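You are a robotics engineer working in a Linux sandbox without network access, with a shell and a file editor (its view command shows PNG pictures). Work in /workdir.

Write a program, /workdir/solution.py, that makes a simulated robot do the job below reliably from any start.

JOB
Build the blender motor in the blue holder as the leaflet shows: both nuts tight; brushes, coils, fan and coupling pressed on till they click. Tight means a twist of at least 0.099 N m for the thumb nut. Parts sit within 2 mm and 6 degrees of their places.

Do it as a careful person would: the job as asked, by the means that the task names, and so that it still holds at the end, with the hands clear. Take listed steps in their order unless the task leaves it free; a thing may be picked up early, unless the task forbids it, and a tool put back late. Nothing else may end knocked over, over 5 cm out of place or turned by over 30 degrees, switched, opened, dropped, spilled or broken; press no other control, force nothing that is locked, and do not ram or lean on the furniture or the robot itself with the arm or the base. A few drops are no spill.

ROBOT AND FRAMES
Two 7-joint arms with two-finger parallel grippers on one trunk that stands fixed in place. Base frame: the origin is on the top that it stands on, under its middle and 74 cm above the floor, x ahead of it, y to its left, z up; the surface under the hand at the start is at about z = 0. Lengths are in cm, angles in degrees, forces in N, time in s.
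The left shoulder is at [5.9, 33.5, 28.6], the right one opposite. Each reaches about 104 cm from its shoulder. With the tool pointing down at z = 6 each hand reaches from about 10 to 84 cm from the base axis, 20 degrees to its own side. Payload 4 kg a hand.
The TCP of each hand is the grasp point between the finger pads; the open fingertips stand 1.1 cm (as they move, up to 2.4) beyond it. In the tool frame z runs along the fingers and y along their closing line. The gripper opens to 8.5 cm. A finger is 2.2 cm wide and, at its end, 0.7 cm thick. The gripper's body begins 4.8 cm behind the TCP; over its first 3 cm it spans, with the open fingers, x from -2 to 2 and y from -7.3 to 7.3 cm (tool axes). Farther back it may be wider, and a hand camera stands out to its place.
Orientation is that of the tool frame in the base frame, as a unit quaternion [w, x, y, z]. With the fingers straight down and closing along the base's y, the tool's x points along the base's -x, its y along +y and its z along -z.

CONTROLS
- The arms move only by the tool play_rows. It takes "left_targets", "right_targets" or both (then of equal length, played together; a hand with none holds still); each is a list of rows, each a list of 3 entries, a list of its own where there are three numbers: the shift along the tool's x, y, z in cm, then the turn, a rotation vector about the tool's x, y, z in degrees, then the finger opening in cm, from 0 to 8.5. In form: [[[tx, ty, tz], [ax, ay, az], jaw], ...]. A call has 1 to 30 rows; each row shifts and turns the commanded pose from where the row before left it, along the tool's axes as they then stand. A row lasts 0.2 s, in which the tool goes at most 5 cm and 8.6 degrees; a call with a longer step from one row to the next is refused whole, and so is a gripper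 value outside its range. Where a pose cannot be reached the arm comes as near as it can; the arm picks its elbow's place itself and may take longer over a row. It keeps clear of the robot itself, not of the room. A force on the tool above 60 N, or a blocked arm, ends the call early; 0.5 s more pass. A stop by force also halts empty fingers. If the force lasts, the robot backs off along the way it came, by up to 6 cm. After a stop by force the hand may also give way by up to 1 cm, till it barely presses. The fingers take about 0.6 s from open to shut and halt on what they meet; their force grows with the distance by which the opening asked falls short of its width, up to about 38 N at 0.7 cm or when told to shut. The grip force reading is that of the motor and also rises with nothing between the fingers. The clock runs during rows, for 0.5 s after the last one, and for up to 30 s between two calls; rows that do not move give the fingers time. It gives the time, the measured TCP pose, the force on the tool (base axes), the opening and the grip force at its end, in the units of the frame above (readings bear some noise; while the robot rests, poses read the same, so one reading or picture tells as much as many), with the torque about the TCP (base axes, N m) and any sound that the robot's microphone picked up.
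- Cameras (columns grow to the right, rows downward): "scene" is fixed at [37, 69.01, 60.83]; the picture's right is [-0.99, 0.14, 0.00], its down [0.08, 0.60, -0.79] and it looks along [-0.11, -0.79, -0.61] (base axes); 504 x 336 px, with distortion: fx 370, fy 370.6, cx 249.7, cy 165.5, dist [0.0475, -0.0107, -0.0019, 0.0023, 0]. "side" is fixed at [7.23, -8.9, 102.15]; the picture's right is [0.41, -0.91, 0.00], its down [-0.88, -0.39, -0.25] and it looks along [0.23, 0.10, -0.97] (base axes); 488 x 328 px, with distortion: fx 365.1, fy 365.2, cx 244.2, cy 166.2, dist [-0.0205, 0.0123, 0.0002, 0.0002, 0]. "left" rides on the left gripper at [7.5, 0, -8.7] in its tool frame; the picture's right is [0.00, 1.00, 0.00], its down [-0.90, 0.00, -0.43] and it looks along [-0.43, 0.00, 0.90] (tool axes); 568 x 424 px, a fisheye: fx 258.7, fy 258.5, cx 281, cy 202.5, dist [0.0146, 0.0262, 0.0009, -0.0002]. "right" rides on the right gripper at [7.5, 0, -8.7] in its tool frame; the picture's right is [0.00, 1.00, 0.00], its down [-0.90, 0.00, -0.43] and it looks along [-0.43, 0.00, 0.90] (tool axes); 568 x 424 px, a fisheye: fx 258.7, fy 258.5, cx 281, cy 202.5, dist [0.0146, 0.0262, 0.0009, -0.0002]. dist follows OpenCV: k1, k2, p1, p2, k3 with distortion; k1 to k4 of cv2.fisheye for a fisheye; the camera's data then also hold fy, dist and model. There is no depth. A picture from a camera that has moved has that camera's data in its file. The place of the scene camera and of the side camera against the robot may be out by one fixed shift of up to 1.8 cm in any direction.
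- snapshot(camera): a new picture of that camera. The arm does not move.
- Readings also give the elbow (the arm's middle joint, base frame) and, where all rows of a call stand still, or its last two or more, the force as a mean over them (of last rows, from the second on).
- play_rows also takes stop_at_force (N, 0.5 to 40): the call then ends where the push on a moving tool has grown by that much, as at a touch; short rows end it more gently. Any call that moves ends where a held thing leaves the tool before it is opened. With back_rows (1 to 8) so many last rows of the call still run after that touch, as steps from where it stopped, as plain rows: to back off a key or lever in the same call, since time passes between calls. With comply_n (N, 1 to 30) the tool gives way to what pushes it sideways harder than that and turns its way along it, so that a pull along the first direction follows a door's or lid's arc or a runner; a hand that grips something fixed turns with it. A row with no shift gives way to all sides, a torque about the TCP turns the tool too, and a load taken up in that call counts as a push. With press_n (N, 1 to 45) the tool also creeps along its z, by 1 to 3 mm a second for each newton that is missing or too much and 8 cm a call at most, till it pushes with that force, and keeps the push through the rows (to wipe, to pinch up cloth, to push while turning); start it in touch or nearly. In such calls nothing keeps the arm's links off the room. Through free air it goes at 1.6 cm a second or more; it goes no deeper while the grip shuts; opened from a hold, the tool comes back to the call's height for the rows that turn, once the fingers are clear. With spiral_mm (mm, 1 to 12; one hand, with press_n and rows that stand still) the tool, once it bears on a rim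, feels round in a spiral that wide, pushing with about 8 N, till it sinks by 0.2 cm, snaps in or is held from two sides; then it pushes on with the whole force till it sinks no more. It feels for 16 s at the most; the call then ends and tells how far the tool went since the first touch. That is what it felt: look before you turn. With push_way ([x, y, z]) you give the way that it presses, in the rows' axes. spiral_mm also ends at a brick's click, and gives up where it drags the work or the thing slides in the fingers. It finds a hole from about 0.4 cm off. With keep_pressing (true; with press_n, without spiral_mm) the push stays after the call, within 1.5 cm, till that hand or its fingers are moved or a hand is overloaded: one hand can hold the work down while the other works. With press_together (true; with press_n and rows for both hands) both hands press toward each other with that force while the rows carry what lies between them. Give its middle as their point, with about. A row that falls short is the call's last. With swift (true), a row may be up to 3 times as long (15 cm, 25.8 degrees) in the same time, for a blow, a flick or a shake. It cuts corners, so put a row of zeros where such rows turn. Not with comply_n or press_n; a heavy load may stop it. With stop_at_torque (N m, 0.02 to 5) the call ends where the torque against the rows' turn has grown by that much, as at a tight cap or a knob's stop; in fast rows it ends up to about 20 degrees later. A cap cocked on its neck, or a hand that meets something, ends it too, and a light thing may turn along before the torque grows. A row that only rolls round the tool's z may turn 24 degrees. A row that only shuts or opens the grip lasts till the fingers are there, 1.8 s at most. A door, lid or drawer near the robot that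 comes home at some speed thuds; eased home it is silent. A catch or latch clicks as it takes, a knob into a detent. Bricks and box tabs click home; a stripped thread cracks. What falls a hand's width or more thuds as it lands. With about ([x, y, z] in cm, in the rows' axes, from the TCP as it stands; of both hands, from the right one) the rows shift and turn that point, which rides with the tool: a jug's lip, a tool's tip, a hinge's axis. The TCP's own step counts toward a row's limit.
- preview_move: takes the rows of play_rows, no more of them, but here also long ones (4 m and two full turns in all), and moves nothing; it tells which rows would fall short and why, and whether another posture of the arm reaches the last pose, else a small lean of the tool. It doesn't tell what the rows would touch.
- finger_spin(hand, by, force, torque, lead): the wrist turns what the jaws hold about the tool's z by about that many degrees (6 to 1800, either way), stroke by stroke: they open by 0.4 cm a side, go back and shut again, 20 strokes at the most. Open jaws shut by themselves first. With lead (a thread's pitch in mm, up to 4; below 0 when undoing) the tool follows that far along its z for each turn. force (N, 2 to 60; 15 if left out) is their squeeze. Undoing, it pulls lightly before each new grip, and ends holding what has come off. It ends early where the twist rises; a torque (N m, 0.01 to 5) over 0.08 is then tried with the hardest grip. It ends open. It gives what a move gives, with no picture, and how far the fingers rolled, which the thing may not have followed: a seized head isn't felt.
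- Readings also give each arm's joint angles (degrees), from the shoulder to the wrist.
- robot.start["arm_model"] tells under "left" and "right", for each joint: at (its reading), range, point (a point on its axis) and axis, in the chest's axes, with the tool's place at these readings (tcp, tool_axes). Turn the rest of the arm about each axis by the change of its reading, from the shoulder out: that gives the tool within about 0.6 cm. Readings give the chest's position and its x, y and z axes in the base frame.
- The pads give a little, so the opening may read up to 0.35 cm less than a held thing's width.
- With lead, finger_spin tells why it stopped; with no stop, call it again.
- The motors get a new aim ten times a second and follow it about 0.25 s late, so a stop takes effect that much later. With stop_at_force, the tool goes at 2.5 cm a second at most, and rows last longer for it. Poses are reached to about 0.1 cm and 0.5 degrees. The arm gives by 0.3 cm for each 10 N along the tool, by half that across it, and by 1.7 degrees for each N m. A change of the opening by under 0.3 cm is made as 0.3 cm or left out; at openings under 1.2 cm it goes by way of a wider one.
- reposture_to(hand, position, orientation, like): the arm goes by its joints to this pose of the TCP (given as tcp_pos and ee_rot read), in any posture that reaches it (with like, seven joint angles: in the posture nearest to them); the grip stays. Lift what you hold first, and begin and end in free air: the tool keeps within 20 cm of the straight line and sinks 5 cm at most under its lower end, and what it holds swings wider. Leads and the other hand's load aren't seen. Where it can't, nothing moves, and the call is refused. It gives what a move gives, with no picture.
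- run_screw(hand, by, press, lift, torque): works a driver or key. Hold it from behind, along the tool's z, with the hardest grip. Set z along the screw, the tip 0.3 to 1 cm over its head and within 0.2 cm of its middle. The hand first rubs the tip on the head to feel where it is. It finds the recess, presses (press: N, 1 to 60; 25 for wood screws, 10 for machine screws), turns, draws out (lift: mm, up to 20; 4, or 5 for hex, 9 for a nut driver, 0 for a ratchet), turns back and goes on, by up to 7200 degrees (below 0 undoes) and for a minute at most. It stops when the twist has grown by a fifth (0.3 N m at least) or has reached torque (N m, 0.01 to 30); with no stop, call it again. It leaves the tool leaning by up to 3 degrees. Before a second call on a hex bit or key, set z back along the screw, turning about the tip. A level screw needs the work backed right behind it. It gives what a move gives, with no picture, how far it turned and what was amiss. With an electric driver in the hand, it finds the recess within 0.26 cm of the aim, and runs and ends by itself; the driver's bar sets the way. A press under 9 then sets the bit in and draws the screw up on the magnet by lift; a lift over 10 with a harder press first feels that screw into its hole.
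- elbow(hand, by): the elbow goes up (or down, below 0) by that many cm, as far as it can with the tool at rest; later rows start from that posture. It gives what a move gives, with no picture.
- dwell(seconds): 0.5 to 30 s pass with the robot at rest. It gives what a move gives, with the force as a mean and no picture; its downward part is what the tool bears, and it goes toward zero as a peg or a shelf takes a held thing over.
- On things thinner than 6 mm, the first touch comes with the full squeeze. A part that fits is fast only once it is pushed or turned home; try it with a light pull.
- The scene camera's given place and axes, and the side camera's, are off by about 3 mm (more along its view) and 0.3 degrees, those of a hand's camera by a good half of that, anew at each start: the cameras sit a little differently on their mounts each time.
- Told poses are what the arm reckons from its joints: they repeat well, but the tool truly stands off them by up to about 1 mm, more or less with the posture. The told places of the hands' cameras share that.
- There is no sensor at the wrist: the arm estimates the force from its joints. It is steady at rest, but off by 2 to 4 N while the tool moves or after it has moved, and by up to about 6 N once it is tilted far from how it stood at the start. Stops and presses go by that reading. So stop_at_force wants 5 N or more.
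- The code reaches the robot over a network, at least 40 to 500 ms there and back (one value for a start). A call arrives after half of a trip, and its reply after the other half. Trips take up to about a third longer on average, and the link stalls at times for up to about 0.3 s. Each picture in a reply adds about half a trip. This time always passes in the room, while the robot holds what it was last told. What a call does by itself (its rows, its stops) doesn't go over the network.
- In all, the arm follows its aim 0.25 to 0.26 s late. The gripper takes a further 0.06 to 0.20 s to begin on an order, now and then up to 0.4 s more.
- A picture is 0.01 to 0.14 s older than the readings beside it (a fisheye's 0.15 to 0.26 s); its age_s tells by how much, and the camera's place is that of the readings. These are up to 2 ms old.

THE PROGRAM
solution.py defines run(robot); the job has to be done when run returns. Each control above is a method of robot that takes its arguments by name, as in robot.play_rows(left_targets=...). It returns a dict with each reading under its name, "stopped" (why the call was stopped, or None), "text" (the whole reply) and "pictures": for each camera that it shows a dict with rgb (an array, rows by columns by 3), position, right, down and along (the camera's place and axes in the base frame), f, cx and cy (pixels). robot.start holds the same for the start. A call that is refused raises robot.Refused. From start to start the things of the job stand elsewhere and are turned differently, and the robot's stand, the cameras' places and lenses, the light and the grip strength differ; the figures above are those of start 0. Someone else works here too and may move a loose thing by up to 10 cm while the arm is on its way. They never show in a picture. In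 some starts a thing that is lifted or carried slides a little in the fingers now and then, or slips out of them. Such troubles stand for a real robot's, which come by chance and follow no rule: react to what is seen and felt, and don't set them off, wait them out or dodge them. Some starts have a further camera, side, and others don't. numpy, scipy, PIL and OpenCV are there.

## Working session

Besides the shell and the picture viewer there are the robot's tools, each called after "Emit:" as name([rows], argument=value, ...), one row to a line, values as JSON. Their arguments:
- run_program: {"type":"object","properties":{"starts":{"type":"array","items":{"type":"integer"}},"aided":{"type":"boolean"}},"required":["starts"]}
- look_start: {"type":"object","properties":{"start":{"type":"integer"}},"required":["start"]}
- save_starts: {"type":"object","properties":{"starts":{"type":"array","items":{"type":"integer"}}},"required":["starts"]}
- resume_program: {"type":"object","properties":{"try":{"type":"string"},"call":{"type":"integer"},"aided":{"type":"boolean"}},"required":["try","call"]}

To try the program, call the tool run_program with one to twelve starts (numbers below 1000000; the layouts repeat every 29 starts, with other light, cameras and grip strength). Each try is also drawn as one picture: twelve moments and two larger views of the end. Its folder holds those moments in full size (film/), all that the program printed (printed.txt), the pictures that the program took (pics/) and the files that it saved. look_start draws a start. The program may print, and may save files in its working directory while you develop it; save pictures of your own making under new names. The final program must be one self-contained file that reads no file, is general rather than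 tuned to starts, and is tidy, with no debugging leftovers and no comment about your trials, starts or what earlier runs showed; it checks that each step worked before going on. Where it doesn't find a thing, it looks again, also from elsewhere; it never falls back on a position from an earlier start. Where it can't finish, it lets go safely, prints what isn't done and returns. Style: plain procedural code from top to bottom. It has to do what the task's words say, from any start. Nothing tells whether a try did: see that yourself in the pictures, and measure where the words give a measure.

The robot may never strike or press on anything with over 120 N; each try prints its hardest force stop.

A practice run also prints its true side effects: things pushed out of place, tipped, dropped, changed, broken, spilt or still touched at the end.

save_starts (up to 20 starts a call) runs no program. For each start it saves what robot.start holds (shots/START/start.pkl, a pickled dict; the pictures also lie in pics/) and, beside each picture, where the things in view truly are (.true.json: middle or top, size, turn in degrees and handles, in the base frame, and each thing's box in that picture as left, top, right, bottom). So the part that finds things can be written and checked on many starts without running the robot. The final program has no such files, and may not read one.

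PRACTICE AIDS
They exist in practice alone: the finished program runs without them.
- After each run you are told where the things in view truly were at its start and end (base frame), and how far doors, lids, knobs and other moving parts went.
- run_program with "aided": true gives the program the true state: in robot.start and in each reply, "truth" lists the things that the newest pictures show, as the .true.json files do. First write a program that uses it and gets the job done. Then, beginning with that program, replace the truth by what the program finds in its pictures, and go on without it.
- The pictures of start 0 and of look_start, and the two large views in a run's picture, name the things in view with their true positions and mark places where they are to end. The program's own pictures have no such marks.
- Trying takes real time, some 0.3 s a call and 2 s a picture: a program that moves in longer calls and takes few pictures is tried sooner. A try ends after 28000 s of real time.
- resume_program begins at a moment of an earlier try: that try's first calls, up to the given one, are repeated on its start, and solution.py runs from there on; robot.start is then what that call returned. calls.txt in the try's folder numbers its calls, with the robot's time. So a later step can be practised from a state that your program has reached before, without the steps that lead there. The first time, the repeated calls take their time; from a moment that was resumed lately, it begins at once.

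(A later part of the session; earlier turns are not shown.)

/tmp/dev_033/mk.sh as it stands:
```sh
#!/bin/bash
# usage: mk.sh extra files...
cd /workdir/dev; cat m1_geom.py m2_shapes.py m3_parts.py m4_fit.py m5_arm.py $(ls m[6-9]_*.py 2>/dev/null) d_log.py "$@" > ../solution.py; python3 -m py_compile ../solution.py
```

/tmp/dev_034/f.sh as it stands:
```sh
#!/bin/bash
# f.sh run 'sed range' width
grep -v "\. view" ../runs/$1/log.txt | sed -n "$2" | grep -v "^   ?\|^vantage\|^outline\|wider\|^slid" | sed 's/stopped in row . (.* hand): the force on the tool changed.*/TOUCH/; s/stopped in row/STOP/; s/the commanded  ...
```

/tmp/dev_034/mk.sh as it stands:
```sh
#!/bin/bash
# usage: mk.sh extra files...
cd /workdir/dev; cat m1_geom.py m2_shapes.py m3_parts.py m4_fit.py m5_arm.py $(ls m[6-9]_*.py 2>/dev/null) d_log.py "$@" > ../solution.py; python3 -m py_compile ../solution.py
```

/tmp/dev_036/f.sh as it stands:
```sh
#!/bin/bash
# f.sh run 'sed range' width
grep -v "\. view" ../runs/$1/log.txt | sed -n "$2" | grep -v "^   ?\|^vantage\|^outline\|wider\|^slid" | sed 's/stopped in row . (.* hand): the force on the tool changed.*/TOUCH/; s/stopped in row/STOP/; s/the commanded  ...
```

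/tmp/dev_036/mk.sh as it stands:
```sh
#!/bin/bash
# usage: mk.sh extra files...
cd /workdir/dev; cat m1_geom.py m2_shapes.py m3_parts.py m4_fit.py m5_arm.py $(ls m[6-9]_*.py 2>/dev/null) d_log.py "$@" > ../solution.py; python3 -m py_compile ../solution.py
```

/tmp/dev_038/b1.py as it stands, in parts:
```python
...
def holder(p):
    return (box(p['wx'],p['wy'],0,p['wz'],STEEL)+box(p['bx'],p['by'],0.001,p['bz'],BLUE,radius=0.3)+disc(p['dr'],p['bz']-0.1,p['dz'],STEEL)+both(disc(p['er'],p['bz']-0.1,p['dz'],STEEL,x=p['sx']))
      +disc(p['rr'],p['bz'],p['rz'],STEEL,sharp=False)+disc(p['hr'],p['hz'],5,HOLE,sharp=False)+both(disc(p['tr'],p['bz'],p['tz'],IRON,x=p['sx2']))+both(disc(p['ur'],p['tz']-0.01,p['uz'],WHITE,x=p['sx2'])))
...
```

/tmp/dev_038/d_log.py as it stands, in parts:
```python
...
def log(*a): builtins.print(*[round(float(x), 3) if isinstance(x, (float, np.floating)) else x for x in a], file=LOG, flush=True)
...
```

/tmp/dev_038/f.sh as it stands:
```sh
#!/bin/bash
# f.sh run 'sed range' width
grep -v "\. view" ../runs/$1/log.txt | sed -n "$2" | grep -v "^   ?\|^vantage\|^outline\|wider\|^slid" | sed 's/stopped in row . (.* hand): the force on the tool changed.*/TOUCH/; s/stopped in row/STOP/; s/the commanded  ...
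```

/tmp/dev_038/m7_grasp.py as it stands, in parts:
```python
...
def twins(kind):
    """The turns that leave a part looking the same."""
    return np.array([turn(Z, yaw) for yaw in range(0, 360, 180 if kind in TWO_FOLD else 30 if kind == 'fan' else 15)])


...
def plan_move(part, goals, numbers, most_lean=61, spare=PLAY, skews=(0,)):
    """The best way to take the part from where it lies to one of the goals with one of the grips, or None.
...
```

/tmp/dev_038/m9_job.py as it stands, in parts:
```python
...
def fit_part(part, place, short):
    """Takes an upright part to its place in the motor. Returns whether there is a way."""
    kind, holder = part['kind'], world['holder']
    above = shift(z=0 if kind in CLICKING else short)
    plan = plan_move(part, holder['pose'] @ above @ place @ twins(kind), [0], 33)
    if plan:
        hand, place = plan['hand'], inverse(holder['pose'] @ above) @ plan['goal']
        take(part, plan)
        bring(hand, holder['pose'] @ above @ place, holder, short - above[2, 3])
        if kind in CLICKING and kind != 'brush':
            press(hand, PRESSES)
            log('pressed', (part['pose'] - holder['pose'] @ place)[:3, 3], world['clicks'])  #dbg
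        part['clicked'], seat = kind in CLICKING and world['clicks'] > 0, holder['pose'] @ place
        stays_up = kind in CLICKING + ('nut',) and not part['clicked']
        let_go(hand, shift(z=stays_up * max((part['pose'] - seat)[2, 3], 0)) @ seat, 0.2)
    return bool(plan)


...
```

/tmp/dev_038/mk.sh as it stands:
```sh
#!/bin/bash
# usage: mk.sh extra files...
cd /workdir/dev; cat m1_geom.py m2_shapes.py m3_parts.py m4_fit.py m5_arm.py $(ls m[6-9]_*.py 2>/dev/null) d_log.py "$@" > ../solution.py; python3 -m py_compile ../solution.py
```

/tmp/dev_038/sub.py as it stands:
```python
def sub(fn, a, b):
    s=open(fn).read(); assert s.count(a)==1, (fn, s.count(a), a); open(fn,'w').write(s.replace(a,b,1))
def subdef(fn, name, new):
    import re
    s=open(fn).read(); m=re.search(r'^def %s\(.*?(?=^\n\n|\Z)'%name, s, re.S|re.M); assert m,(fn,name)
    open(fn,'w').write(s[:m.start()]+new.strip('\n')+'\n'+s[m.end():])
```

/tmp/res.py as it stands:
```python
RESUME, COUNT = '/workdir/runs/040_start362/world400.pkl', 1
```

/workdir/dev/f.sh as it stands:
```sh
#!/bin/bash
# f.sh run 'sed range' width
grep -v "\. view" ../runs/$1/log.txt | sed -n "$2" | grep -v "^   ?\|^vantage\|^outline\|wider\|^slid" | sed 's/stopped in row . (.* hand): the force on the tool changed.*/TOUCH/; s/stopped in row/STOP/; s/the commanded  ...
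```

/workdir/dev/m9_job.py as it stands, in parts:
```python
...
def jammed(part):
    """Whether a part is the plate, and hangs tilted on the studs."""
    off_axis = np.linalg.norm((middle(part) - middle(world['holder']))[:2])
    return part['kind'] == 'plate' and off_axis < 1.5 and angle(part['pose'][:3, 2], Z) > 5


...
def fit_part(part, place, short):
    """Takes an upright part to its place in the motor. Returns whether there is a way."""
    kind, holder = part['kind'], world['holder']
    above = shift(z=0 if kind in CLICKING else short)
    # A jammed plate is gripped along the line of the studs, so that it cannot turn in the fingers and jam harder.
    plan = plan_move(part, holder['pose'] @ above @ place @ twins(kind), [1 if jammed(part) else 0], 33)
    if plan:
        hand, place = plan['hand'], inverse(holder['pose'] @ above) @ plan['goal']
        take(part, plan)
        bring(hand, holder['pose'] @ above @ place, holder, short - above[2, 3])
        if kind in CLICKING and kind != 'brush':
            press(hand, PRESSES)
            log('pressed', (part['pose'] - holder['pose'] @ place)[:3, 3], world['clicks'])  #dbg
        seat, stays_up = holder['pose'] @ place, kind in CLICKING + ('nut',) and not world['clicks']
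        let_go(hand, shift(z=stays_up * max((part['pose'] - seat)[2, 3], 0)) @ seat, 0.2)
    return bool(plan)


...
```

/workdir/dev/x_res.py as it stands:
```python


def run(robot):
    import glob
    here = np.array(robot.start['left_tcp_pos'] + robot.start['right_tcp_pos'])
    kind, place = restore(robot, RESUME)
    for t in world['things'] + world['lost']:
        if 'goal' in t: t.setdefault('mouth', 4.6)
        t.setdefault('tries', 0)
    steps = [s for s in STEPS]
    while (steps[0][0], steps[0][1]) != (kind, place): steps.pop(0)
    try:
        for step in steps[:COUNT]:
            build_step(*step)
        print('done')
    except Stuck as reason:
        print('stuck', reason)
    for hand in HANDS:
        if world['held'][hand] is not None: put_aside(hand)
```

```bash
cd /workdir/dev; cat > s.sh <<'EOF'
#!/bin/bash
# s.sh run width lines : short log
grep -v "\. view" ../runs/$1/log.txt | grep -v "^   ?\|^vantage\|^outline\|wider\|^slid\|repo\|colours\|^fit\|play . . *\[\|play . .. *\[.*F.*w 8.5" | sed 's/stopped in row.*/TOUCH/; s/array(//g; s/.push_way.: \[[^]]*\]//; s/  */ /g' | cut -c1-${2:-150} | head -${3:-60}
EOF
chmod +x s.sh; ./f.sh 041_start362 '1,200p' 150 | grep -v "repo\|w 8.5\|^fit coil\|^fit brush" | head -70
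```

```text
=== step plate 0 call 400
fit holder [0, 1, 2] [50.1 4.96 0.] moved [0.07 -0.11 0.] [-0. -0. -0.] q 0.512
alike plate 0.679 0.433
inspect [50.04 5.07 6.9] ('plate', [50.13, 5.21, 9.51]), [-0.18, -0.13, 0.98]), [0.85, 0.71, 0.97]))
plan plate ('left', [4.61, 5.63, 0.4 , 0.9]), 'to', [50., 5., 7.]), [-0., 0., 1.]))
416 play l 2 [42.67 6.75 13.16] F [-0. 2. 1.] w 6.52 0.1 
417 play l 3 [42.64 6.75 20.05] F [-1. -1. 0.] w 6.52 0.0 
419 play l 2 [51.6 6.09 17.12] F [-3. 0. -0.] w 6.52 0.0 
420 play l 2 [51.38 5.91 15.7] F [-2. 2. -1.] w 6.52 0.1 
421 play l 3 [47.45 5.83 16.56] F [-2. 2. -1.] w 6.52 0.0 
423 play l 3 [51.36 5.94 15.69] F [-2. 2. 0.] w 6.52 0.1 
fit plate [3, 4] [50.1 5.15 9.37] moved [0.02 -0.04 0.05] [-0.84 0.04 -0.16] q 0.635
alike plate 0.598 0.414
fit fan [4] [64.73 7.5 0.4] moved [0.13 0. 0.] [-0. 0. 0.11] q 0.655
425 play l 2 [51.14 5.83 14.26] F [-2. 1. 1.] w 6.52 0.0 
426 play l 3 {'saf': 7} [50.45 5.47 11.32] F [-1. 0. -0.] w 6.52 0.0 
fit plate [3, 4, 5] [50.1 5.15 9.4] moved [-0. 0.01 0.03] [-0.06 0.12 0.12] q 0.618
428 play l 2 [51.52 5.48 12.28] F [-3. 1. 6.] w 0.76 36.0 STOP 1 (left hand): the held thing left the tool; 
429 play l 2 [51.5 5.46 12.25] F [-1. 2. 2.] w 6.6 0.0 
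430 play l 5 [52.06 6.48 17.78] F [-2. 1. -2.] w 6.6 0.1 
draw_back short [-0.72 -0.28 -0.51]
431 play l 2 [51.3 6.17 17.23] F [-3. 1. 0.] w 6.6 0.1 
forget plate [50.14 5.18 9.59]
TROUBLE the fingers did not get hold of the plate
=== step plate 1 call 431
fit holder [6, 7, 8] [50.02 5.09 0.] moved [-0.08 0.13 0.] [0. 0. -0.17] q 0.573
alike plate 0.719 0.514
inspect [50.14 5.18 9.59] ('plate', [50.11, 5.33, 9.51]), [0.18, 0.11, 0.98]), [1.03, 0.75, 1.01]))
plan plate ('left', [4.7 , 5.63, 0.4 , 0.9]), 'to', [50., 5., 7.]), [-0., 0., 1.]))
447 play l 2 [17.85 77.28 49.48] F [1. 1. 1.] w 6.6 0.0 
456 play l 2 [51.42 5.9 15.7] F [-3. 1. -1.] w 6.6 0.1 
457 play l 3 [55.29 5.99 14.97] F [-3. 1. 2.] w 6.6 0.0 
459 play l 3 [51.38 5.94 15.7] F [-1. 2. -1.] w 6.6 0.0 
fit plate [9, 10] [50.01 5.18 9.3] moved [-0.06 -0.12 -0.01] [-0.49 0.02 0.13] q 0.665
alike plate 0.588 0.441
fit bridge [9] [74.53 6.33 0.4] moved [-0.04 -0.04 -0.] [0. -0. 0.08] q 0.677
fit fan [9, 10] [64.56 7.47 0.4] moved [-0.17 -0.03 0.] [0. 0. -0.29] q 0.636
461 play l 2 [50.99 5.58 14.19] F [-1. 2. -1.] w 6.6 0.0 
462 play l 3 {'saf': 7} [50.43 5.34 11.27] F [-3. 2. 2.] w 6.6 0.0 
fit plate [9, 10, 11] [50.05 5.21 9.36] moved [0.05 0.03 0.07] [0.15 0.31 0.01] q 0.629
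464 play l 2 [50.47 5.36 11.36] F [-3. 1. 2.] w 5.64 35.5 
465 play l 5 [50.14 5.22 11.85] F [-1. 2. 3.] w 5.64 35.7 
466 play l 5 [50.07 5.16 16.3] F [-1. 3. -2.] w 5.64 35.5 
467 play l 2 [50.09 5.21 20.06] F [-1. 2. 0.] w 5.64 35.9 
472 play l 2 [50.05 5.15 16.07] F [-3. 3. 0.] w 5.64 35.2 
473 play l 3 [50.07 5.12 13.04] F [-1. 2. 0.] w 5.64 35.6 
474 play l 3 [50.04 5.08 16.05] F [-2. 1. 1.] w 5.64 35.4 
475 play l 3 [46.07 4.53 16.05] F [-1. 1. -0.] w 5.64 35.3 
477 play l 3 [50.08 5.18 16.03] F [-3. 1. 0.] w 5.64 35.5 
478 play l 3 [50.04 5.13 13.03] F [-1. 1. 0.] w 5.64 35.6 
grip plate 13 moved [0. 0. 0.] q 0.714 | wide [-0.02 -0.01 0.04] [-0.09 -0.06 0.13] q 0.714 | true [-0.1 0.03 0.09] 0
fit holder [12, 13] [50.1 4.92 0.] moved [0.09 -0.17 0.] [0. 0. 0.1] q 0.484
480 play l 2 {'saf': 6} [50.1 4.99 12.19] F [-1. -0. 1.] w 5.64 36.0 
481 play l 8 {'saf': 5} [50.08 4.94 8.85] F [-1. 2. 2.] w 5.64 35.5 TOUCH
truth brush plate off [0.01 0.08 -0.11] tilt 0 yaw 0.0 z [6.7, 7.1] | host [0.1 0. 2.5] tilt 0 [2.3, 6.5]
left [-0.02 -0.01 0.11] mouth 3.4 0 0
truth brush plate off [0.01 0.08 -0.11] tilt 0 yaw 0.0 z [6.7, 7.1] | host [0.1 0. 2.5] tilt 0 [2.3, 6.5]
482 play l 2 [50.08 4.94 8.85] F [-0. 2. 2.] w 6.44 0.1 
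483 play l 4 [50.05 4.94 12.86] F [-1. 3. -0.] w 6.44 0.1 
484 play l 3 [50.11 4.92 15.86] F [-0. 0. -0.] w 6.44 0.0 
485 play l 3 [46.14 4.3 15.85] F [-1. 3. 1.] w 6.44 0.0 
487 play l 3 [50.06 4.93 15.84] F [-0. 1. 0.] w 6.44 0.1 
488 play l 3 [50.04 4.93 12.78] F [-1. 4. 2.] w 6.44 0.1 
fit plate [14, 15] [50.07 4.89 6.86] moved [-0.03 -0.04 0.16] [-0. -0. -0.4] q 0.554
 colours plate 0.554 0.844
fit fan [15] [64.61 7.55 0.4] moved [0.05 0.08 0.] [-0. 0. -0.18] q 0.622
 colours coil 0.536 0.604
truth brush plate off [0.03 0.11 -0.16] tilt 0 yaw 0.0 z [6.7, 7.1] | host [0.1 0. 2.5] tilt 0 [2.3, 6.5]
=== step plate 2 call 489
```

```bash
cd /workdir/dev; cat > /tmp/ed.py <<'EOF'
from sub import *
sub('m9_job.py','''    # A jammed plate is gripped along the line of the studs, so that it cannot turn in the fingers and jam harder.
    plan = plan_move(part, holder['pose'] @ above @ place @ twins(kind), [1 if jammed(part) else 0], 33)
''','''    plan = plan_move(part, holder['pose'] @ above @ place @ twins(kind), [0], 33)
''')
EOF
PYTHONPATH=.:$PYTHONPATH python3 /tmp/ed.py; ./mk.sh /tmp/res.py x_res.py
```

```text
(no output)
```

Emit:
resume_program(try="040_start362", call=400, aided=true)

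```text
start 362: the program ran to its end; ended at 744 s after 55 calls; force stops 0; side effects: none; picture: runs/042_start362/film.png
truly, at the start (base frame, cm): wound stator middle [75.6, 15.9, 2.5], turned 174.0 degrees; wound rotor middle [49.4, -8.8, 6.7], turned -173.0 degrees; brush plate middle [65.6, 17.0, 1.3], turned 174.0 degrees; bridge bracket middle [74.6, 6.5, 1.6], turned 174.0 degrees; shaft bearing middle [25.6, 13.2, 0.8], turned -161.0 degrees; long spacer middle [19.5, 11.1, 1.4], turned -161.0 degrees; short spacer middle [13.3, 9.0, 0.9], turned -161.0 degrees; shaft bearing middle [27.6, 7.3, 0.8], turned -161.0 degrees; long spacer middle [21.5, 5.2, 1.4], turned -161.0 degrees; short spacer middle [15.3, 3.1, 0.9], turned -161.0 degrees; thumb nut middle [29.6, 1.4, 1.1], turned -161.0 degrees; carbon brush middle [64.8, 24.9, 0.8], turned 77.0 degrees; choke coil middle [61.0, 9.7, 1.0], turned -74.0 degrees; thumb nut middle [23.4, -0.7, 1.1], turned -161.0 degrees; carbon brush middle [67.8, 9.4, 1.0], turned 107.0 degrees; choke coil middle [47.0, 13.2, 0.6], turned -114.0 degrees
truly, at the end (base frame, cm): wound stator middle [50.1, 5.0, 4.4], turned 180.0 degrees; wound rotor middle [50.0, 5.0, 6.8], turned -168.0 degrees; brush plate middle [50.0, 5.0, 6.9], turned 180.0 degrees; bridge bracket middle [74.5, 6.5, 1.6], turned 174.0 degrees; shaft bearing middle [25.6, 13.2, 0.8], turned -161.0 degrees; long spacer middle [47.8, 5.0, 2.1], turned 168.0 degrees; short spacer middle [47.8, 5.0, 6.2], turned 173.0 degrees; long spacer middle [52.3, 5.0, 2.1], turned -180.0 degrees; short spacer middle [52.3, 5.0, 6.2], turned -179.0 degrees; thumb nut middle [29.6, 1.4, 1.1], turned -161.0 degrees; carbon brush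 middle [64.8, 24.9, 0.8], turned 77.0 degrees; choke coil middle [61.0, 9.7, 1.0], turned -74.0 degrees; thumb nut middle [23.4, -0.7, 1.1], turned -161.0 degrees; carbon brush middle [67.8, 9.4, 1.0], turned 133.0 degrees; choke coil middle [47.0, 13.2, 0.6], turned -114.0 degrees; cooling fan middle [64.6, 7.6, 0.9], turned 174.0 degrees
done
```

```bash
cd /workdir/dev; ./f.sh 042_start362 '1,200p' 150 | grep -v "repo\|w 8.5\|^fit coil\|^fit brush\|w 6\.[456]" | head -50; printf "RESUME, COUNT = '/workdir/runs/040_start373/world575.pkl', 1\n" > /tmp/res.py; ./mk.sh /tmp/res.py x_res.py
```

```text
=== step plate 0 call 400
fit holder [0, 1, 2] [50.1 4.97 0.] moved [0.06 -0.1 0.] [-0. 0. 0.04] q 0.51
alike plate 0.665 0.426
inspect [50.04 5.07 6.9] ('plate', [50.12, 5.21, 9.52]), [-0.17, -0.13, 0.98]), [0.84, 0.7 , 0.96]))
plan plate ('right', [1.35, 5.63, 1. , 0.9]), 'to', [50., 5., 7.]), [0., -0., 1.]))
fit plate [3, 4] [50.05 5.28 9.3] moved [-0.04 0.09 -0.03] [-0.13 1.07 -0.06] q 0.715
alike plate 0.677 0.483
fit plate [3, 4, 5] [50.06 5.28 9.33] moved [0.01 -0. 0.04] [0.26 -0.77 0.14] q 0.73
433 play r 2 [50.37 5.45 10.89] F [0. 1. -1.] w 5.6 35.2 
434 play r 5 [50.11 5.32 11.38] F [-1. 1. 0.] w 5.6 35.4 
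435 play r 5 [50.11 5.28 15.85] F [-0. -1. 1.] w 5.6 35.6 
436 play r 3 [50.15 5.28 19.95] F [0. -0. -2.] w 5.6 35.9 
438 play r 3 [50.07 4.93 15.66] F [-2. 0. -1.] w 5.6 35.5 
439 play r 3 [50.07 4.94 12.66] F [-0. 0. 0.] w 5.6 35.6 
440 play r 3 [50.08 4.98 15.58] F [-1. 1. -1.] w 5.6 35.4 
441 play r 3 [50.77 1.01 15.63] F [0. -1. 1.] w 5.6 35.8 
443 play r 3 [50.09 4.94 15.61] F [1. 1. 1.] w 5.6 35.2 
444 play r 3 [50.11 4.94 12.64] F [1. 0. 1.] w 5.6 36.0 
grip plate 7 moved [0. 0. 0.] q 0.804 | wide [0. -0. 0.03] [0.16 -0.02 0.06] q 0.799 | true [-0.02 0.04 0.04] 0
fit holder [6, 7] [50.06 5.05 0.] moved [-0.04 0.08 0.] [0. -0. -0.12] q 0.527
446 play r 2 {'saf': 6} [50.07 5.04 11.63] F [0. -1. 1.] w 5.6 35.6 
447 play r 8 {'saf': 5} [50.07 5.05 8.38] F [1. -1. 4.] w 5.6 36.0 
truth brush plate off [0.03 -0.05 -0.08] tilt 0 yaw 180.0 z [6.7, 7.1] | host [-0. 0. 2.5] tilt 0 [2.3, 6.5]
left [0.02 0. 0.08] mouth 3.4 0 0
truth brush plate off [0.03 -0.05 -0.08] tilt 0 yaw 180.0 z [6.7, 7.1] | host [-0. 0. 2.5] tilt 0 [2.3, 6.5]
fit plate [8, 9] [50.06 5.08 6.73] moved [0.01 0.03 0.03] [-0. 0. 0.2] q 0.718
fit fan [8] [64.68 7.64 0.4] moved [0.08 0.14 0.] [-0. -0. 0.52] q 0.847
truth brush plate off [-0.06 -0.08 -0.03] tilt 0 yaw 180.0 z [6.7, 7.1] | host [-0.1 -0. 2.5] tilt 0 [2.3, 6.5]
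=== step plate 1 call 455
```

Emit:
resume_program(try="040_start373", call=575, aided=true)

```text
start 373: the program ran to its end; ended at 1082 s after 56 calls; force stops 0; side effects: none; picture: runs/043_start373/film.png
truly, at the start (base frame, cm): wound stator middle [80.7, 2.5, 2.5], turned -179.0 degrees; wound rotor middle [49.7, -10.7, 6.7], turned 169.0 degrees; brush plate middle [70.7, 2.2, 1.3], turned -179.0 degrees; bridge bracket middle [80.9, -7.0, 1.6], turned -179.0 degrees; shaft bearing middle [28.7, 0.5, 0.8], turned 173.0 degrees; long spacer middle [22.2, 1.2, 1.4], turned 173.0 degrees; short spacer middle [15.7, 2.0, 0.9], turned 173.0 degrees; shaft bearing middle [27.9, -5.7, 0.8], turned 173.0 degrees; long spacer middle [21.5, -4.9, 1.4], turned 173.0 degrees; short spacer middle [15.0, -4.2, 0.9], turned 173.0 degrees; thumb nut middle [27.2, -11.8, 1.1], turned 173.0 degrees; carbon brush middle [36.8, 9.8, 0.6], turned 106.0 degrees; choke coil middle [24.1, 23.5, 0.6], turned 15.0 degrees; thumb nut middle [20.7, -11.1, 1.1], turned 173.0 degrees; carbon brush middle [69.4, -10.6, 1.2], turned -109.0 degrees; choke coil middle [31.8, 1.4, 1.0], turned 108.0 degrees
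truly, at the end (base frame, cm): wound stator middle [50.0, 5.0, 4.4], turned -180.0 degrees; wound rotor middle [50.0, 5.0, 6.8], turned 180.0 degrees; brush plate middle [50.0, 5.0, 6.9], turned 180.0 degrees; bridge bracket middle [80.9, -6.9, 1.6], turned -179.0 degrees; shaft bearing middle [50.0, 5.0, 1.5], turned 133.0 degrees; long spacer middle [52.2, 5.0, 2.1], turned 126.0 degrees; short spacer middle [52.2, 5.0, 6.2], turned 149.0 degrees; shaft bearing middle [27.9, -5.7, 0.8], turned 173.0 degrees; long spacer middle [47.8, 5.0, 2.1], turned -154.0 degrees; short spacer middle [47.8, 5.0, 6.2], turned -165.0 degrees; thumb nut middle [27.2, -11.8, 1.1], turned 173.0 degrees; carbon brush middle [36.8, 9.8, 0.6], turned 106.0 degrees; choke coil middle [24.1, 23.5, 0.6], turned 15.0 degrees; thumb nut middle [20.7, -11.1, 1.1], turned 173.0 degrees; carbon brush middle [69.3, -10.4, 1.2], turned -108.0 degrees; choke coil middle [31.8, 1.4, 1.0], turned 108.0 degrees
done
```

```bash
cd /workdir/dev; ./f.sh 043_start373 '1,200p' 150 | grep -v "repo\|w 8.5\|^fit coil\|^fit brush\|w 6\.[456]" | head -50
```

```text
=== step plate 0 call 575
fit holder [0, 1, 2] [49.96 5.09 0.] moved [0.03 -0. 0.] [-0. -0. -0.01] q 0.543
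alike plate 0.693 0.461
inspect [49.93 5.09 6.9] ('plate', [50. , 5.22, 9.48]), [-0.2 , -0.09, 0.98]), [0.87, 0.71, 0.99]))
plan plate ('right', [1.31, 5.63, 1. , 0.9]), 'to', [50., 5., 7.]), [0., -0., 1.]))
fit plate [3, 4] [49.99 5.19 9.36] moved [0.03 -0.02 0.08] [0.05 0.27 -0.26] q 0.728
alike plate 0.703 0.522
fit plate [3, 4, 5] [50.01 5.17 9.39] moved [0.02 -0.01 0.02] [0.06 -0.37 0.14] q 0.722
609 play r 2 [50.33 5.29 10.93] F [-2. 2. 1.] w 5.6 37.4 
610 play r 5 [50.04 5.23 11.39] F [-3. 2. 2.] w 5.6 38.2 
611 play r 5 [50.06 5.26 15.92] F [-1. 0. 1.] w 5.6 37.7 
612 play r 3 [50.04 5.27 19.98] F [-1. 2. 1.] w 5.6 37.4 
614 play r 3 [49.97 5.08 15.62] F [-4. 3. 0.] w 5.6 37.4 
615 play r 3 [49.98 5.14 12.6] F [-2. 2. 1.] w 5.6 37.7 
616 play r 3 [49.96 5.09 15.56] F [-3. 0. 2.] w 5.6 37.1 
617 play r 3 [50.55 1.17 15.58] F [-1. 2. 0.] w 5.6 37.7 
619 play r 3 [50. 5.15 15.55] F [-2. 1. 0.] w 5.6 38.0 
620 play r 3 [49.94 5.13 12.59] F [-0. 1. 2.] w 5.6 37.0 
grip plate 7 moved [0. 0. 0.] q 0.75 | wide [-0.02 0. 0.05] [0.07 -0.86 0.11] q 0.75 | true [0.05 0.04 0.11] 1
fit holder [6, 7] [49.93 4.98 0.] moved [-0.04 -0.11 0.] [-0. 0. 0.06] q 0.497
622 play r 2 {'saf': 6} [49.89 4.98 11.69] F [-2. 1. 1.] w 5.6 37.9 
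623 play r 8 {'saf': 5} [49.94 5.04 8.45] F [-3. 2. 2.] w 5.6 37.3 TOUCH
truth brush plate off [0.05 -0.04 -0.17] tilt 0 yaw 180.0 z [6.7, 7.1] | host [-0. 0. 2.5] tilt 0 [2.3, 6.5]
left [0.02 0.06 0.17] mouth 3.4 0 0
truth brush plate off [0.05 -0.04 -0.17] tilt 0 yaw 180.0 z [6.7, 7.1] | host [-0. 0. 2.5] tilt 0 [2.3, 6.5]
fit plate [8, 9] [49.96 5.04 6.8] moved [0.03 0.05 0.1] [-0. 0. -0.61] q 0.685
truth brush plate off [0.04 -0.04 -0.1] tilt 0 yaw 180.0 z [6.7, 7.1] | host [-0. 0. 2.5] tilt 0 [2.3, 6.5]
=== step plate 1 call 631
```

```bash
cd /workdir/dev; cat > rs.sh <<'EOF'
#!/bin/bash
printf "RESUME, COUNT = '/workdir/runs/$1/world$2.pkl', ${3:-1}\n" > /tmp/res.py; ./mk.sh /tmp/res.py x_res.py
EOF
cat > k.sh <<'EOF'
#!/bin/bash
# k.sh run width lines : key lines
grep "^=== step\|^truth\|^plan.*(\|^left\|^inspect\|^turned\|TROUBLE\|DROP\|^forget\|heard" ../runs/$1/log.txt | sed 's/array(//g; s/.push_way.: \[[^]]*\]//; s/the commanded.*heard/heard/; s/  */ /g' | sed -n "/${4:-.}/,\$p" | cut -c1-${2:-150} | head -${3:-60}
EOF
chmod +x rs.sh k.sh; ./rs.sh 040_start357 448
```

```text
(no output)
```

Emit:
resume_program(try="040_start357", call=448, aided=true)

```text
start 357: the program ran to its end; ended at 1047 s after 138 calls; force stops 0; side effects: none; picture: runs/044_start357/film.png
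truly, at the start (base frame, cm): wound stator middle [81.9, -0.4, 2.5], turned -176.0 degrees; wound rotor middle [50.6, -7.7, 6.7], turned -174.0 degrees; brush plate middle [71.9, -1.1, 1.3], turned -176.0 degrees; bridge bracket middle [82.5, -9.9, 1.6], turned -176.0 degrees; shaft bearing middle [27.0, 7.4, 0.8], turned 177.0 degrees; long spacer middle [20.6, 7.7, 1.4], turned 177.0 degrees; short spacer middle [14.1, 8.0, 0.9], turned 177.0 degrees; shaft bearing middle [26.8, 1.2, 0.8], turned 177.0 degrees; long spacer middle [20.3, 1.5, 1.4], turned 177.0 degrees; short spacer middle [13.8, 1.8, 0.9], turned 177.0 degrees; thumb nut middle [26.5, -5.0, 1.1], turned 177.0 degrees; carbon brush middle [37.6, 13.6, 0.6], turned -72.0 degrees; choke coil middle [70.7, 6.9, 0.6], turned 68.0 degrees; thumb nut middle [20.0, -4.7, 1.1], turned 177.0 degrees; carbon brush middle [77.1, -14.4, 1.0], turned -110.0 degrees; choke coil middle [71.3, -13.5, 1.0], turned 149.0 degrees
truly, at the end (base frame, cm): wound stator middle [50.0, 4.9, 4.4], turned -180.0 degrees; wound rotor middle [50.0, 5.0, 6.8], turned 167.0 degrees; brush plate middle [49.9, 4.9, 6.9], turned 0.0 degrees; bridge bracket middle [82.5, -9.9, 1.6], turned -176.0 degrees; shaft bearing middle [50.0, 5.0, 1.5], turned 114.0 degrees; long spacer middle [47.7, 5.0, 2.1], turned 139.0 degrees; short spacer middle [47.7, 4.9, 6.2], turned 153.0 degrees; shaft bearing middle [26.8, 1.2, 0.8], turned 177.0 degrees; long spacer middle [52.3, 5.0, 2.1], turned 125.0 degrees; short spacer middle [52.2, 4.9, 6.2], turned 122.0 degrees; thumb nut middle [26.5, -5.0, 1.1], turned 177.0 degrees; carbon brush middle [37.6, 13.6, 0.6], turned -72.0 degrees; choke coil middle [60.1, 28.0, 0.6], turned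 180.0 degrees; thumb nut middle [20.0, -4.7, 1.1], turned 177.0 degrees; carbon brush middle [77.1, -14.4, 1.0], turned -118.0 degrees; choke coil middle [71.3, -13.5, 1.0], turned 149.0 degrees
Trying again, because there is no way to take the plate.
done
```

```bash
cd /workdir/dev; ./k.sh 044_start357 130 40; ./rs.sh 040_start349 400 2
```

```text
=== step plate 0 call 448
inspect [63.71 1.51 1. ] ('plate', [67.76, 1.37, 1.36]), [ 0.27, -0.01, 0.96]), [0.83, 0.6 , 0.85]))
plan coil ('left', [2.7 , 2.08, 0.9 , 0.9 ]), 'to', [60., 29., 1.]), [1., 0., 0.]))
plan coil ('left', [2.7 , 2.08, 0.9 , 0.9 ]), 'to', [60., 29., 1.]), [1., 0., 0.]))
plan coil ('left', [2.7 , 2.08, 0.9 , 0.9 ]), 'to', [60., 29., 1.]), [1., 0., 0.]))
truth choke coil off [ 0.08 0.03 -0.05] tilt 89 yaw -178.0 z [-0.1, 1.3]
left [ 0.02 -0.03 0. ] mouth 0.4 0 0
truth choke coil off [ 0.08 0.03 -0.05] tilt 89 yaw -178.0 z [-0.1, 1.3]
truth choke coil off [ 0.02 -0.03 -0.01] tilt 90 yaw 180.0 z [-0.2, 1.3]
=== step plate 1 call 492
truth brush plate off [ 0.01 0.06 -0.09] tilt 15 yaw 179.0 z [0.3, 2.3]
truth brush plate off [0.41 0.53 0.41] tilt 0 yaw -180.0 z [1.6, 2.0]
truth brush plate off [0.31 0.63 0.41] tilt 0 yaw 180.0 z [1.6, 2.0]
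forget plate [65.79 -2.13 1.39]
TROUBLE there is no way to take the plate
=== step plate 2 call 500
inspect [65.79 -2.13 1.39] ('plate', [66.14, -1.55, 1.7 ]), [0., 0., 1.]), [1.06, 0.59, 0.87]))
plan plate ('left', [5.92, 5.63, 0.4 , 0.9 ]), 'to', [69., 22., 0.]), [0., 0., 1.]))
plan plate ('left', [1.1 , 5.63, 1. , 0.9 ]), 'to', [69., 22., 0.]), [0., 0., 1.]))
plan plate ('left', [1.08, 5.63, 1. , 0.9 ]), 'to', [69., 22., 1.]), [0., 0., 1.]))
truth brush plate off [0.09 0.01 0.1 ] tilt 0 yaw -121.0 z [0.5, 1.0]
left [ 0.01 -0.01 0.01] mouth 0.4 0 0
truth brush plate off [0.09 0.01 0.1 ] tilt 0 yaw -121.0 z [0.5, 1.0]
truth brush plate off [ 0.03 0.01 -0. ] tilt 0 yaw -121.0 z [0.0, 0.4]
=== step plate 3 call 549
plan plate ('left', [5.16, 5.63, 0.4 , 0.9 ]), 'to', [50., 5., 7.]), [0., 0., 1.]))
truth brush plate off [-0.06 -0.04 0.02] tilt 0 yaw 0.0 z [6.7, 7.1] | host [ 0.1 -0. 2.5] tilt 0 [2.3, 6.5]
left [ 0.06 0. -0.02] mouth 3.4 0 0
truth brush plate off [-0.06 -0.04 0.02] tilt 0 yaw 0.0 z [6.7, 7.1] | host [ 0.1 -0. 2.5] tilt 0 [2.3, 6.5]
truth brush plate off [ 0.01 -0.02 -0.04] tilt 0 yaw 0.0 z [6.7, 7.1] | host [ 0.1 -0. 2.5] tilt 0 [2.3, 6.5]
=== step plate 4 call 586
```

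Emit:
resume_program(try="040_start349", call=400, aided=true)

```text
start 349: the program ran to its end; ended at 1489 s after 396 calls; force stops 0; side effects: none; picture: runs/045_start349/film.png
truly, at the start (base frame, cm): wound stator middle [85.0, 11.4, 2.5], turned 162.0 degrees; wound rotor middle [51.2, -9.5, 6.7], turned 177.0 degrees; brush plate middle [75.5, 14.5, 1.3], turned 162.0 degrees; bridge bracket middle [82.1, 2.3, 1.6], turned 162.0 degrees; shaft bearing middle [25.6, 13.8, 0.8], turned -157.0 degrees; long spacer middle [19.7, 11.2, 1.4], turned -157.0 degrees; short spacer middle [13.7, 8.6, 0.9], turned -157.0 degrees; shaft bearing middle [28.1, 8.1, 0.8], turned -157.0 degrees; long spacer middle [22.2, 5.5, 1.4], turned -157.0 degrees; short spacer middle [16.2, 2.9, 0.9], turned -157.0 degrees; thumb nut middle [30.6, 2.4, 1.1], turned -157.0 degrees; carbon brush middle [46.2, -15.3, 0.6], turned -144.0 degrees; choke coil middle [74.8, -7.9, 0.6], turned 101.0 degrees; thumb nut middle [24.6, -0.2, 1.1], turned -157.0 degrees; carbon brush middle [40.3, -4.1, 0.6], turned -163.0 degrees; choke coil middle [60.7, 1.6, 0.6], turned -99.0 degrees
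truly, at the end (base frame, cm): wound stator middle [50.0, 5.0, 4.4], turned 179.0 degrees; wound rotor middle [51.2, -9.5, 6.7], turned 177.0 degrees; brush plate middle [75.5, 14.5, 1.3], turned 162.0 degrees; bridge bracket middle [82.1, 2.3, 1.6], turned 162.0 degrees; shaft bearing middle [25.6, 13.8, 0.8], turned -157.0 degrees; long spacer middle [52.2, 5.0, 2.1], turned 166.0 degrees; short spacer middle [47.8, 5.1, 7.2], turned 30.0 degrees; shaft bearing middle [50.0, 5.1, 1.5], turned 149.0 degrees; long spacer middle [47.8, 5.1, 2.1], turned 172.0 degrees; short spacer middle [47.8, 5.1, 6.2], turned -164.0 degrees; thumb nut middle [30.6, 2.4, 1.1], turned -157.0 degrees; carbon brush middle [46.2, -15.3, 0.6], turned -144.0 degrees; choke coil middle [74.8, -7.9, 0.6], turned 101.0 degrees; thumb nut middle [24.6, -0.2, 1.1], turned -157.0 degrees; carbon brush middle [40.3, -4.1, 0.6], turned -163.0 degrees; choke coil middle [60.7, 1.6, 0.6], turned -99.0 degrees
Trying again, because the fingers did not get hold of the short spacer.
Trying again, because the fingers did not get hold of the short spacer.
Trying again, because the short spacer is not where it was.
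Trying again, because the fingers did not get hold of the short spacer.
Trying again, because the fingers did not get hold of the short spacer.
Trying again, because the fingers did not get hold of the short spacer.
stuck the fingers did not get hold of the short spacer
```

```bash
cd /workdir/dev; ./k.sh 045_start349 130 40; ./k.sh 040_start367 150 70 "DROP coil"
```

```text
=== step short spacer 0 call 400
inspect [47.86 4.97 6.2 ] None
inspect [55.5 8.5 0.6] ('short spacer', [55.38, 7.78, 1.16]), [ 1., -0., -0.]), [0.27, 0.4 , 0.55]))
plan short spacer ('right', [2.58, 1.12, 0.74, 0.9 ]), 'to', [48., 5., 6.]), [ 0., -0., 1.]))
truth short spacer off [-0.1 0.04 0. ] tilt 0 yaw 30.0 z [6.7, 7.7] | host [ 2.2 -0.1 2.8] tilt 180 [2.3, 6.5]
left [0.02 0.02 1. ] mouth 4.6 0 0
truth short spacer off [-0.1 0.04 0. ] tilt 0 yaw 30.0 z [6.7, 7.7] | host [ 2.2 -0.1 2.8] tilt 180 [2.3, 6.5]
truth short spacer off [-0.06 0.08 -0.18] tilt 0 yaw -164.0 z [5.7, 6.7] | host [ 2.2 -0.1 1.8] tilt 180 [2.3, 6.5]
=== step short spacer 1 call 487
=== step short spacer 0 call 487
plan short spacer ('left', [5.02, 1. , 0.53, 0.9 ]), 'to', [66., 28., 1.]), [1., 0., 0.]))
plan short spacer ('left', [5.02, 1. , 0.53, 0.9 ]), 'to', [66., 28., 1.]), [1., 0., 0.]))
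plan short spacer ('left', [5.02, 1. , 0.53, 0.9 ]), 'to', [66., 28., 1.]), [1., 0., 0.]))
forget short spacer [55.89 8.18 1.16]
TROUBLE the fingers did not get hold of the short spacer
=== step short spacer 1 call 508
inspect [55.89 8.18 1.16] ('short spacer', [55.92, 8.18, 1.16]), [ 1., -0., -0.]), [9. , 0.42, 0.64]))
plan short spacer ('right', [3.12, 1. , 0.76, 0.9 ]), 'to', [39., 22., 1.]), [1., 0., 0.]))
plan short spacer ('right', [3.12, 1. , 0.76, 0.9 ]), 'to', [39., 22., 1.]), [1., 0., 0.]))
plan short spacer ('right', [3.12, 1. , 0.76, 0.9 ]), 'to', [39., 22., 1.]), [1., 0., 0.]))
forget short spacer [55.92 8.2 1.16]
TROUBLE the fingers did not get hold of the short spacer
=== step short spacer 2 call 540
inspect [55.5 1.9 0.6] ('short spacer', [55.45, 2.34, 1.16]), [ 1., -0., 0.]), [0.28, 0.51, 0.66]))
plan short spacer ('right', [5.95, 1. , 0.42, 0.9 ]), 'to', [39., 22., 1.]), [1., 0., 0.]))
plan short spacer ('right', [5.92, 1. , 0.42, 0.9 ]), 'to', [39., 22., 1.]), [1., 0., 0.]))
plan short spacer ('right', [5.92, 1. , 0.42, 0.9 ]), 'to', [39., 22., 1.]), [1., 0., 0.]))
forget short spacer [55.45 2.34 1.16]
TROUBLE the short spacer is not where it was
=== step short spacer 3 call 600
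inspect [55.45 2.34 1.16] None
inspect [44.7 8.2 0.6] ('short spacer', [44.59, 7.7 , 1.16]), [ 1., -0., 0.]), [0.26, 0.46, 0.6 ]))
plan short spacer ('left', [3.54, 1. , 0.75, 0.9 ]), 'to', [54., 25., 1.]), [1., 0., 0.]))
plan short spacer ('left', [3.54, 1. , 0.75, 0.9 ]), 'to', [54., 25., 1.]), [1., 0., 0.]))
plan short spacer ('left', [3.54, 1. , 0.75, 0.9 ]), 'to', [54., 25., 1.]), [1., 0., 0.]))
forget short spacer [44.73 8.15 1.16]
TROUBLE the fingers did not get hold of the short spacer
=== step short spacer 4 call 659
inspect [44.73 8.15 1.16] ('short spacer', [44.65, 8.19, 1.16]), [ 1., -0., 0.]), [9. , 0.42, 0.64]))
plan short spacer ('right', [3.69, 1. , 0.75, 0.9 ]), 'to', [39., 22., 1.]), [1., 0., 0.]))
DROP coil [60. 27.95 4.93]
forget coil [60. 27.95 4.93]
TROUBLE the coil slipped out
=== step coil 1 call 1465
inspect [60. 28. 1.02] ('coil', [60.01, 27.94, 1.02]), [ 0., -0., 1.]), [0.39, 0.61, 0.95]))
plan coil ('left', [1.26, 1.2 , 0.82, 0.9 ]), 'to', [55., 8., 9.]), [-0., 0., 1.]))
truth choke coil off [0.05 0.04 0.01] tilt 1 yaw 13.0 z [8.6, 10.7] | host [-0.01 2.1 1.4 ] tilt 0 [7.1, 9.4]
left [-0.06 -0.02 -0.02] mouth 0.4 0 0
truth choke coil off [ 0.03 0.07 -0.01] tilt 0 yaw 13.0 z [8.3, 10.4] | host [-0.11 2.2 1. ] tilt 10 [6.5, 10.1]
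truth choke coil off [0.06 0.06 0.03] tilt 0 yaw 13.0 z [8.2, 10.3] | host [-0.11 2.2 1. ] tilt 10 [6.5, 10.1]
truth choke coil off [0.07 0.05 0.04] tilt 0 yaw 12.0 z [8.2, 10.3] | host [-0.11 2.2 1. ] tilt 10 [6.5, 10.1]
truth choke coil off [0.06 0.05 0.05] tilt 0 yaw 13.0 z [8.2, 10.3] | host [-0.11 2.2 1. ] tilt 10 [6.5, 10.1]
truth choke coil off [0.05 0.06 0.07] tilt 0 yaw 13.0 z [8.2, 10.3] | host [-0.11 2.2 1. ] tilt 11 [6.4, 10.1]
truth choke coil off [0.06 0.06 0.07] tilt 1 yaw 13.0 z [8.2, 10.3] | host [-0.11 2.2 1. ] tilt 11 [6.4, 10.1]
truth choke coil off [ 0.06 0.07 -0.02] tilt 1 yaw 13.0 z [8.2, 10.3] | host [-0.11 2.2 0.9 ] tilt 11 [6.4, 10.1]
truth choke coil off [ 0.01 0.08 -0.01] tilt 1 yaw 13.0 z [8.3, 10.4] | host [-0.11 2.2 1. ] tilt 8 [6.6, 10.0]
 . 1510 t2882 play l 2 [55.09 7.26 11.29] F [-1. -1. 1.] w 2.03 0.0 heard: thud
forget coil [55.01 7.78 9.56]
truth choke coil off [-0.21 -6.28 -8.96] tilt 90 yaw -18.0 z [-0.2, 1.4]
=== step coil 2 call 1515
inspect [55. 7.83 9.56] None
inspect [54.9 1.3 0.6] ('coil', [54.81, 1.51, 0.61]), [1., 0., 0.]), [0.74, 0.62, 0.94]))
plan coil ('left', [0.15, 1.2 , 1. , 0.9 ]), 'to', [53., 33., 1.]), [1., 0., 0.]))
plan coil ('left', [0.15, 1.2 , 1. , 0.9 ]), 'to', [53., 33., 1.]), [1., 0., 0.]))
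plan coil ('left', [0.15, 1.2 , 1. , 0.9 ]), 'to', [53., 33., 1.]), [1., 0., 0.]))
truth choke coil off [-0. 0.13 -0.04] tilt 90 yaw 150.0 z [-0.1, 1.4]
left [-0. -0.03 -0.01] mouth 0.4 0 0
truth choke coil off [-0. 0.13 -0.04] tilt 90 yaw 150.0 z [-0.1, 1.4]
truth choke coil off [-0.02 0.09 -0.01] tilt 90 yaw 150.0 z [-0.2, 1.3]
=== step coil 3 call 1585
plan coil ('left', [11.95, 1.2 , 0.53, 0.9 ]), 'to', [60., 22., -0.]), [0., 0., 1.]))
truth choke coil off [-0.06 0.04 0.01] tilt 1 yaw -15.0 z [0.0, 2.1]
left [-0.04 -0.04 0.03] mouth 0.4 0 0
truth choke coil off [-0.06 0.04 0.01] tilt 1 yaw -15.0 z [0.0, 2.1]
truth choke coil off [-0.09 0.01 -0.02] tilt 0 yaw -15.0 z [0.0, 2.1]
=== step coil 4 call 1616
plan coil ('left', [1.26, 1.2 , 0.82, 0.9 ]), 'to', [55., 8., 9.]), [-0., 0., 1.]))
truth choke coil off [0.05 0.01 0.02] tilt 0 yaw -90.0 z [8.6, 10.7] | host [-0.11 2.3 1.4 ] tilt 1 [7.0, 9.4]
left [ 0.02 0.03 -0.03] mouth 0.4 0 0
truth choke coil off [0.07 0.05 0.09] tilt 0 yaw -91.0 z [8.3, 10.4] | host [-0.11 2.4 1.1 ] tilt 11 [6.4, 10.2]
truth choke coil off [0.07 0.04 0.03] tilt 0 yaw -91.0 z [8.3, 10.4] | host [-0.11 2.4 1. ] tilt 11 [6.4, 10.2]
truth choke coil off [0.07 0.03 0.03] tilt 0 yaw -91.0 z [8.3, 10.4] | host [-0.11 2.4 1. ] tilt 11 [6.4, 10.2]
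truth choke coil off [-0.02 0.03 0.05] tilt 0 yaw -91.0 z [8.3, 10.4] | host [-0.01 2.4 1. ] tilt 11 [6.4, 10.2]
truth choke coil off [-0.02 0.09 0.07] tilt 0 yaw -91.0 z [8.3, 10.3] | host [-0.01 2.3 1. ] tilt 11 [6.4, 10.2]
truth choke coil off [-0.01 0.09 0.08] tilt 0 yaw -91.0 z [8.3, 10.3] | host [-0.01 2.3 1. ] tilt 11 [6.4, 10.2]
 . 1649 t3092 play l 6 {'press_n': 45, } [55.09 7.2 11.11] F [-2. -9. 45.] w 1.2 32.1 heard: pop
truth choke coil off [-0. 0.09 0.1 ] tilt 0 yaw -90.0 z [8.2, 10.3] | host [-0.01 2.3 1. ] tilt 11 [6.4, 10.2]
truth choke coil off [0.02 0.06 0.1 ] tilt 0 yaw -91.0 z [8.3, 10.4] | host [-0.01 2.4 1.1 ] tilt 9 [6.5, 10.0]
 . 1651 t3096 play l 2 [55.07 7.22 11.26] F [ 1. -2. 0.] w 2.03 0.1 heard: thud
forget coil [55.03 7.76 9.56]
truth choke coil off [ 0.17 -5.16 -8.96] tilt 90 yaw 10.0 z [-0.1, 1.3]
=== step coil 5 call 1656
inspect [55.04 7.8 9.56] None
inspect [55.2 2.8 0.6] ('coil', [55.2 , 2.56, 0.61]), [1., 0., 0.]), [0.58, 0.6 , 0.91]))
plan coil ('right', [6.12, 1.2 , 0.75, 0.9 ]), 'to', [53., 21., 1.]), [1., 0., 0.]))
plan coil ('right', [6.12, 1.2 , 0.75, 0.9 ]), 'to', [53., 21., 1.]), [1., 0., 0.]))
plan coil ('right', [6.12, 1.2 , 0.75, 0.9 ]), 'to', [53., 21., 1.]), [1., 0., 0.]))
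truth choke coil off [0.01 0. 0.11] tilt 90 yaw -30.0 z [0.0, 1.6]
left [-0.01 -0. 0.04] mouth 0.4 0 0
truth choke coil off [0.01 0. 0.11] tilt 90 yaw -30.0 z [0.0, 1.6]
truth choke coil off [-0.01 0.07 -0.01] tilt 90 yaw -30.0 z [-0.2, 1.3]
=== step coil 6 call 1720
plan coil ('left', [11.92, 1.2 , 0.53, 0.9 ]), 'to', [63., 28., -0.]), [0., 0., 1.]))
truth choke coil off [0.02 0.03 0.06] tilt 0 yaw 105.0 z [0.0, 2.1]
left [-0.02 -0.03 -0.02] mouth 0.4 0 0
truth choke coil off [0.02 0.03 0.06] tilt 0 yaw 105.0 z [0.0, 2.1]
truth choke coil off [-0.11 0.04 -0.02] tilt 0 yaw 105.0 z [0.0, 2.1]
=== step coil 7 call 1758
plan coil ('left', [1.26, 1.2 , 0.82, 0.9 ]), 'to', [55., 8., 9.]), [-0., 0., 1.]))
truth choke coil off [0.04 0.03 0.06] tilt 0 yaw 30.0 z [8.6, 10.7] | host [-0.01 2.3 1.5 ] tilt 1 [7.0, 9.4]
```

```bash
cd /workdir/dev; ./k.sh 040_start367 150 26 "DROP bridge"; grep -n "^inspect" ../runs/040_start367/log.txt | grep -n bridge | cut -c1-60; sed -n 2075,2124p ../runs/040_start367/log.txt | grep "?\|alike" | cut -c1-140 | tail -22
```

```text
DROP bridge [55.02 9.88 18.57]
forget bridge [55.04 9.87 18.57]
TROUBLE the bridge slipped out
=== step bridge 1 call 1120
inspect [55.02 9.92 8.25] None
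inspect [56.1 9.1 9. ] ('bridge', [55.03, 9.86, 8.24]), [-0., 0., 1.]), [0.06, 0.66, 0.68]))
=== step bearing 0 call 1153
plan bearing ('left', [4.02, 2.1 , 0.36, 0.9 ]), 'to', [55., 10., 9.]), [0., 0., 1.]))
DROP bearing [55. 9.97 15.51]
forget bearing [55.03 9.97 15.56]
TROUBLE the bearing slipped out
=== step bearing 1 call 1169
inspect [55.01 9.95 9.58] ('bearing', [55.04, 9.9 , 9.49]), [0., 0., 1.]), [0.14, 0.78, 0.98]))
truth shaft bearing off [ 0.02 0.09 -0.09] tilt 0 yaw -121.0 z [9.0, 9.8] | host [0. 0. 5.] tilt 0 [2.3, 6.5]
=== step bearing 2 call 1195
=== step nut 0 call 1195
plan nut ('right', [0.54, 1.32, 0.95, 0.9 ]), 'to', [53., 10., 10.]), [0., 0., 1.]))
truth thumb nut off [ 0.03 0.04 -0.02] tilt 1 yaw 136.0 z [9.5, 11.0] | host [2.3 0.01 5.8 ] tilt 0 [2.3, 6.5]
left [ 0. -0.02 0.02] mouth 0.8 0 0
truth thumb nut off [ 0.03 0.04 -0.02] tilt 1 yaw 136.0 z [9.5, 11.0] | host [2.3 0.01 5.8 ] tilt 0 [2.3, 6.5]
truth thumb nut off [0.04 0.05 0.1 ] tilt 0 yaw 136.0 z [9.5, 10.9] | host [2.3 0.01 5.8 ] tilt 0 [2.3, 6.5]
=== step nut 1 call 1230
truth thumb nut off [ 0.04 0.08 -0.07] tilt 0 yaw 66.0 z [9.4, 10.8] | host [2.3 0.01 5.7 ] tilt 0 [2.3, 6.5]
truth thumb nut off [ 0.04 0.08 -0.07] tilt 0 yaw -4.0 z [9.4, 10.8] | host [2.3 0.01 5.7 ] tilt 0 [2.3, 6.5]
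truth thumb nut off [ 0.04 0.08 -0.07] tilt 0 yaw -74.0 z [9.4, 10.8] | host [2.3 0.01 5.7 ] tilt 0 [2.3, 6.5]
truth thumb nut off [ 0.04 0.08 -0.07] tilt 0 yaw -144.0 z [9.4, 10.8] | host [2.2 0.01 5.7 ] tilt 0 [2.3, 6.5]
19:2123:inspect [56.1  9.1  9. ] ('bridge', array([55.03,  9
   ? bridge 0 [0. 0. 1.] [55.25  9.71 10.64] match -0.32 q 0.285 0.095
   ? bridge -0.05 [ 0.12 -0.11  0.99] [55.12  9.86  8.54] match 0.086 q 0.503 0.505
   ? bridge 0 [0.   0.54 0.84] [54.65 10.06 10.82] match -0.311 q 0.295 0.126
   ? bridge -0.05 [-0.06  0.3   0.95] [55.13  9.99  8.64] match -0.009 q 0.354 0.26
   ? bridge 0 [ 0. -0. -1.] [54.87  9.81 10.64] match -0.093 q 0.294 0.236
   ? bridge -0.05 [ 0.31  0.1  -0.94] [55.12  9.99  9.29] match 0.068 q 0.348 0.254
   ? bridge 0 [-0.8  0.6  0. ] [54.05  9.24  9.55] match -0.044 q 0.318 0.158
   ? bridge -0.05 [-0.9   0.43 -0.1 ] [54.64 10.18  8.22] match 0.085 q 0.333 0.096
   ? bridge 0 [-0.8 -0.6  0. ] [54.4  10.51 10.91] match -0.256 q 0.337 0.232
   ? bridge -0.05 [-0.7  -0.69  0.2 ] [54.87 10.69  8.69] match 0.033 q 0.349 0.128
   ? bridge -0.05 [-0.  0.  1.] [55.03  9.86  8.24] match 0.056 q 0.664 0.683
   ? bridge -0.05 [-0.  0.  1.] [55.03  9.86  8.25] match 0.055 q 0.664 0.682
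   ? bridge -0.05 [-0.  0.  1.] [55.03  9.86  8.25] match 0.055 q 0.665 0.683
   ? bridge -0.05 [-0.04  0.31  0.95] [55.14  9.96  8.65] match -0.003 q 0.36 0.252
   ? bridge -0.05 [-0.04  0.32  0.95] [55.14  9.96  8.68] match -0.016 q 0.35 0.22
   ? bridge -0.05 [-0.04  0.31  0.95] [55.14  9.96  8.66] match -0.013 q 0.352 0.231
```

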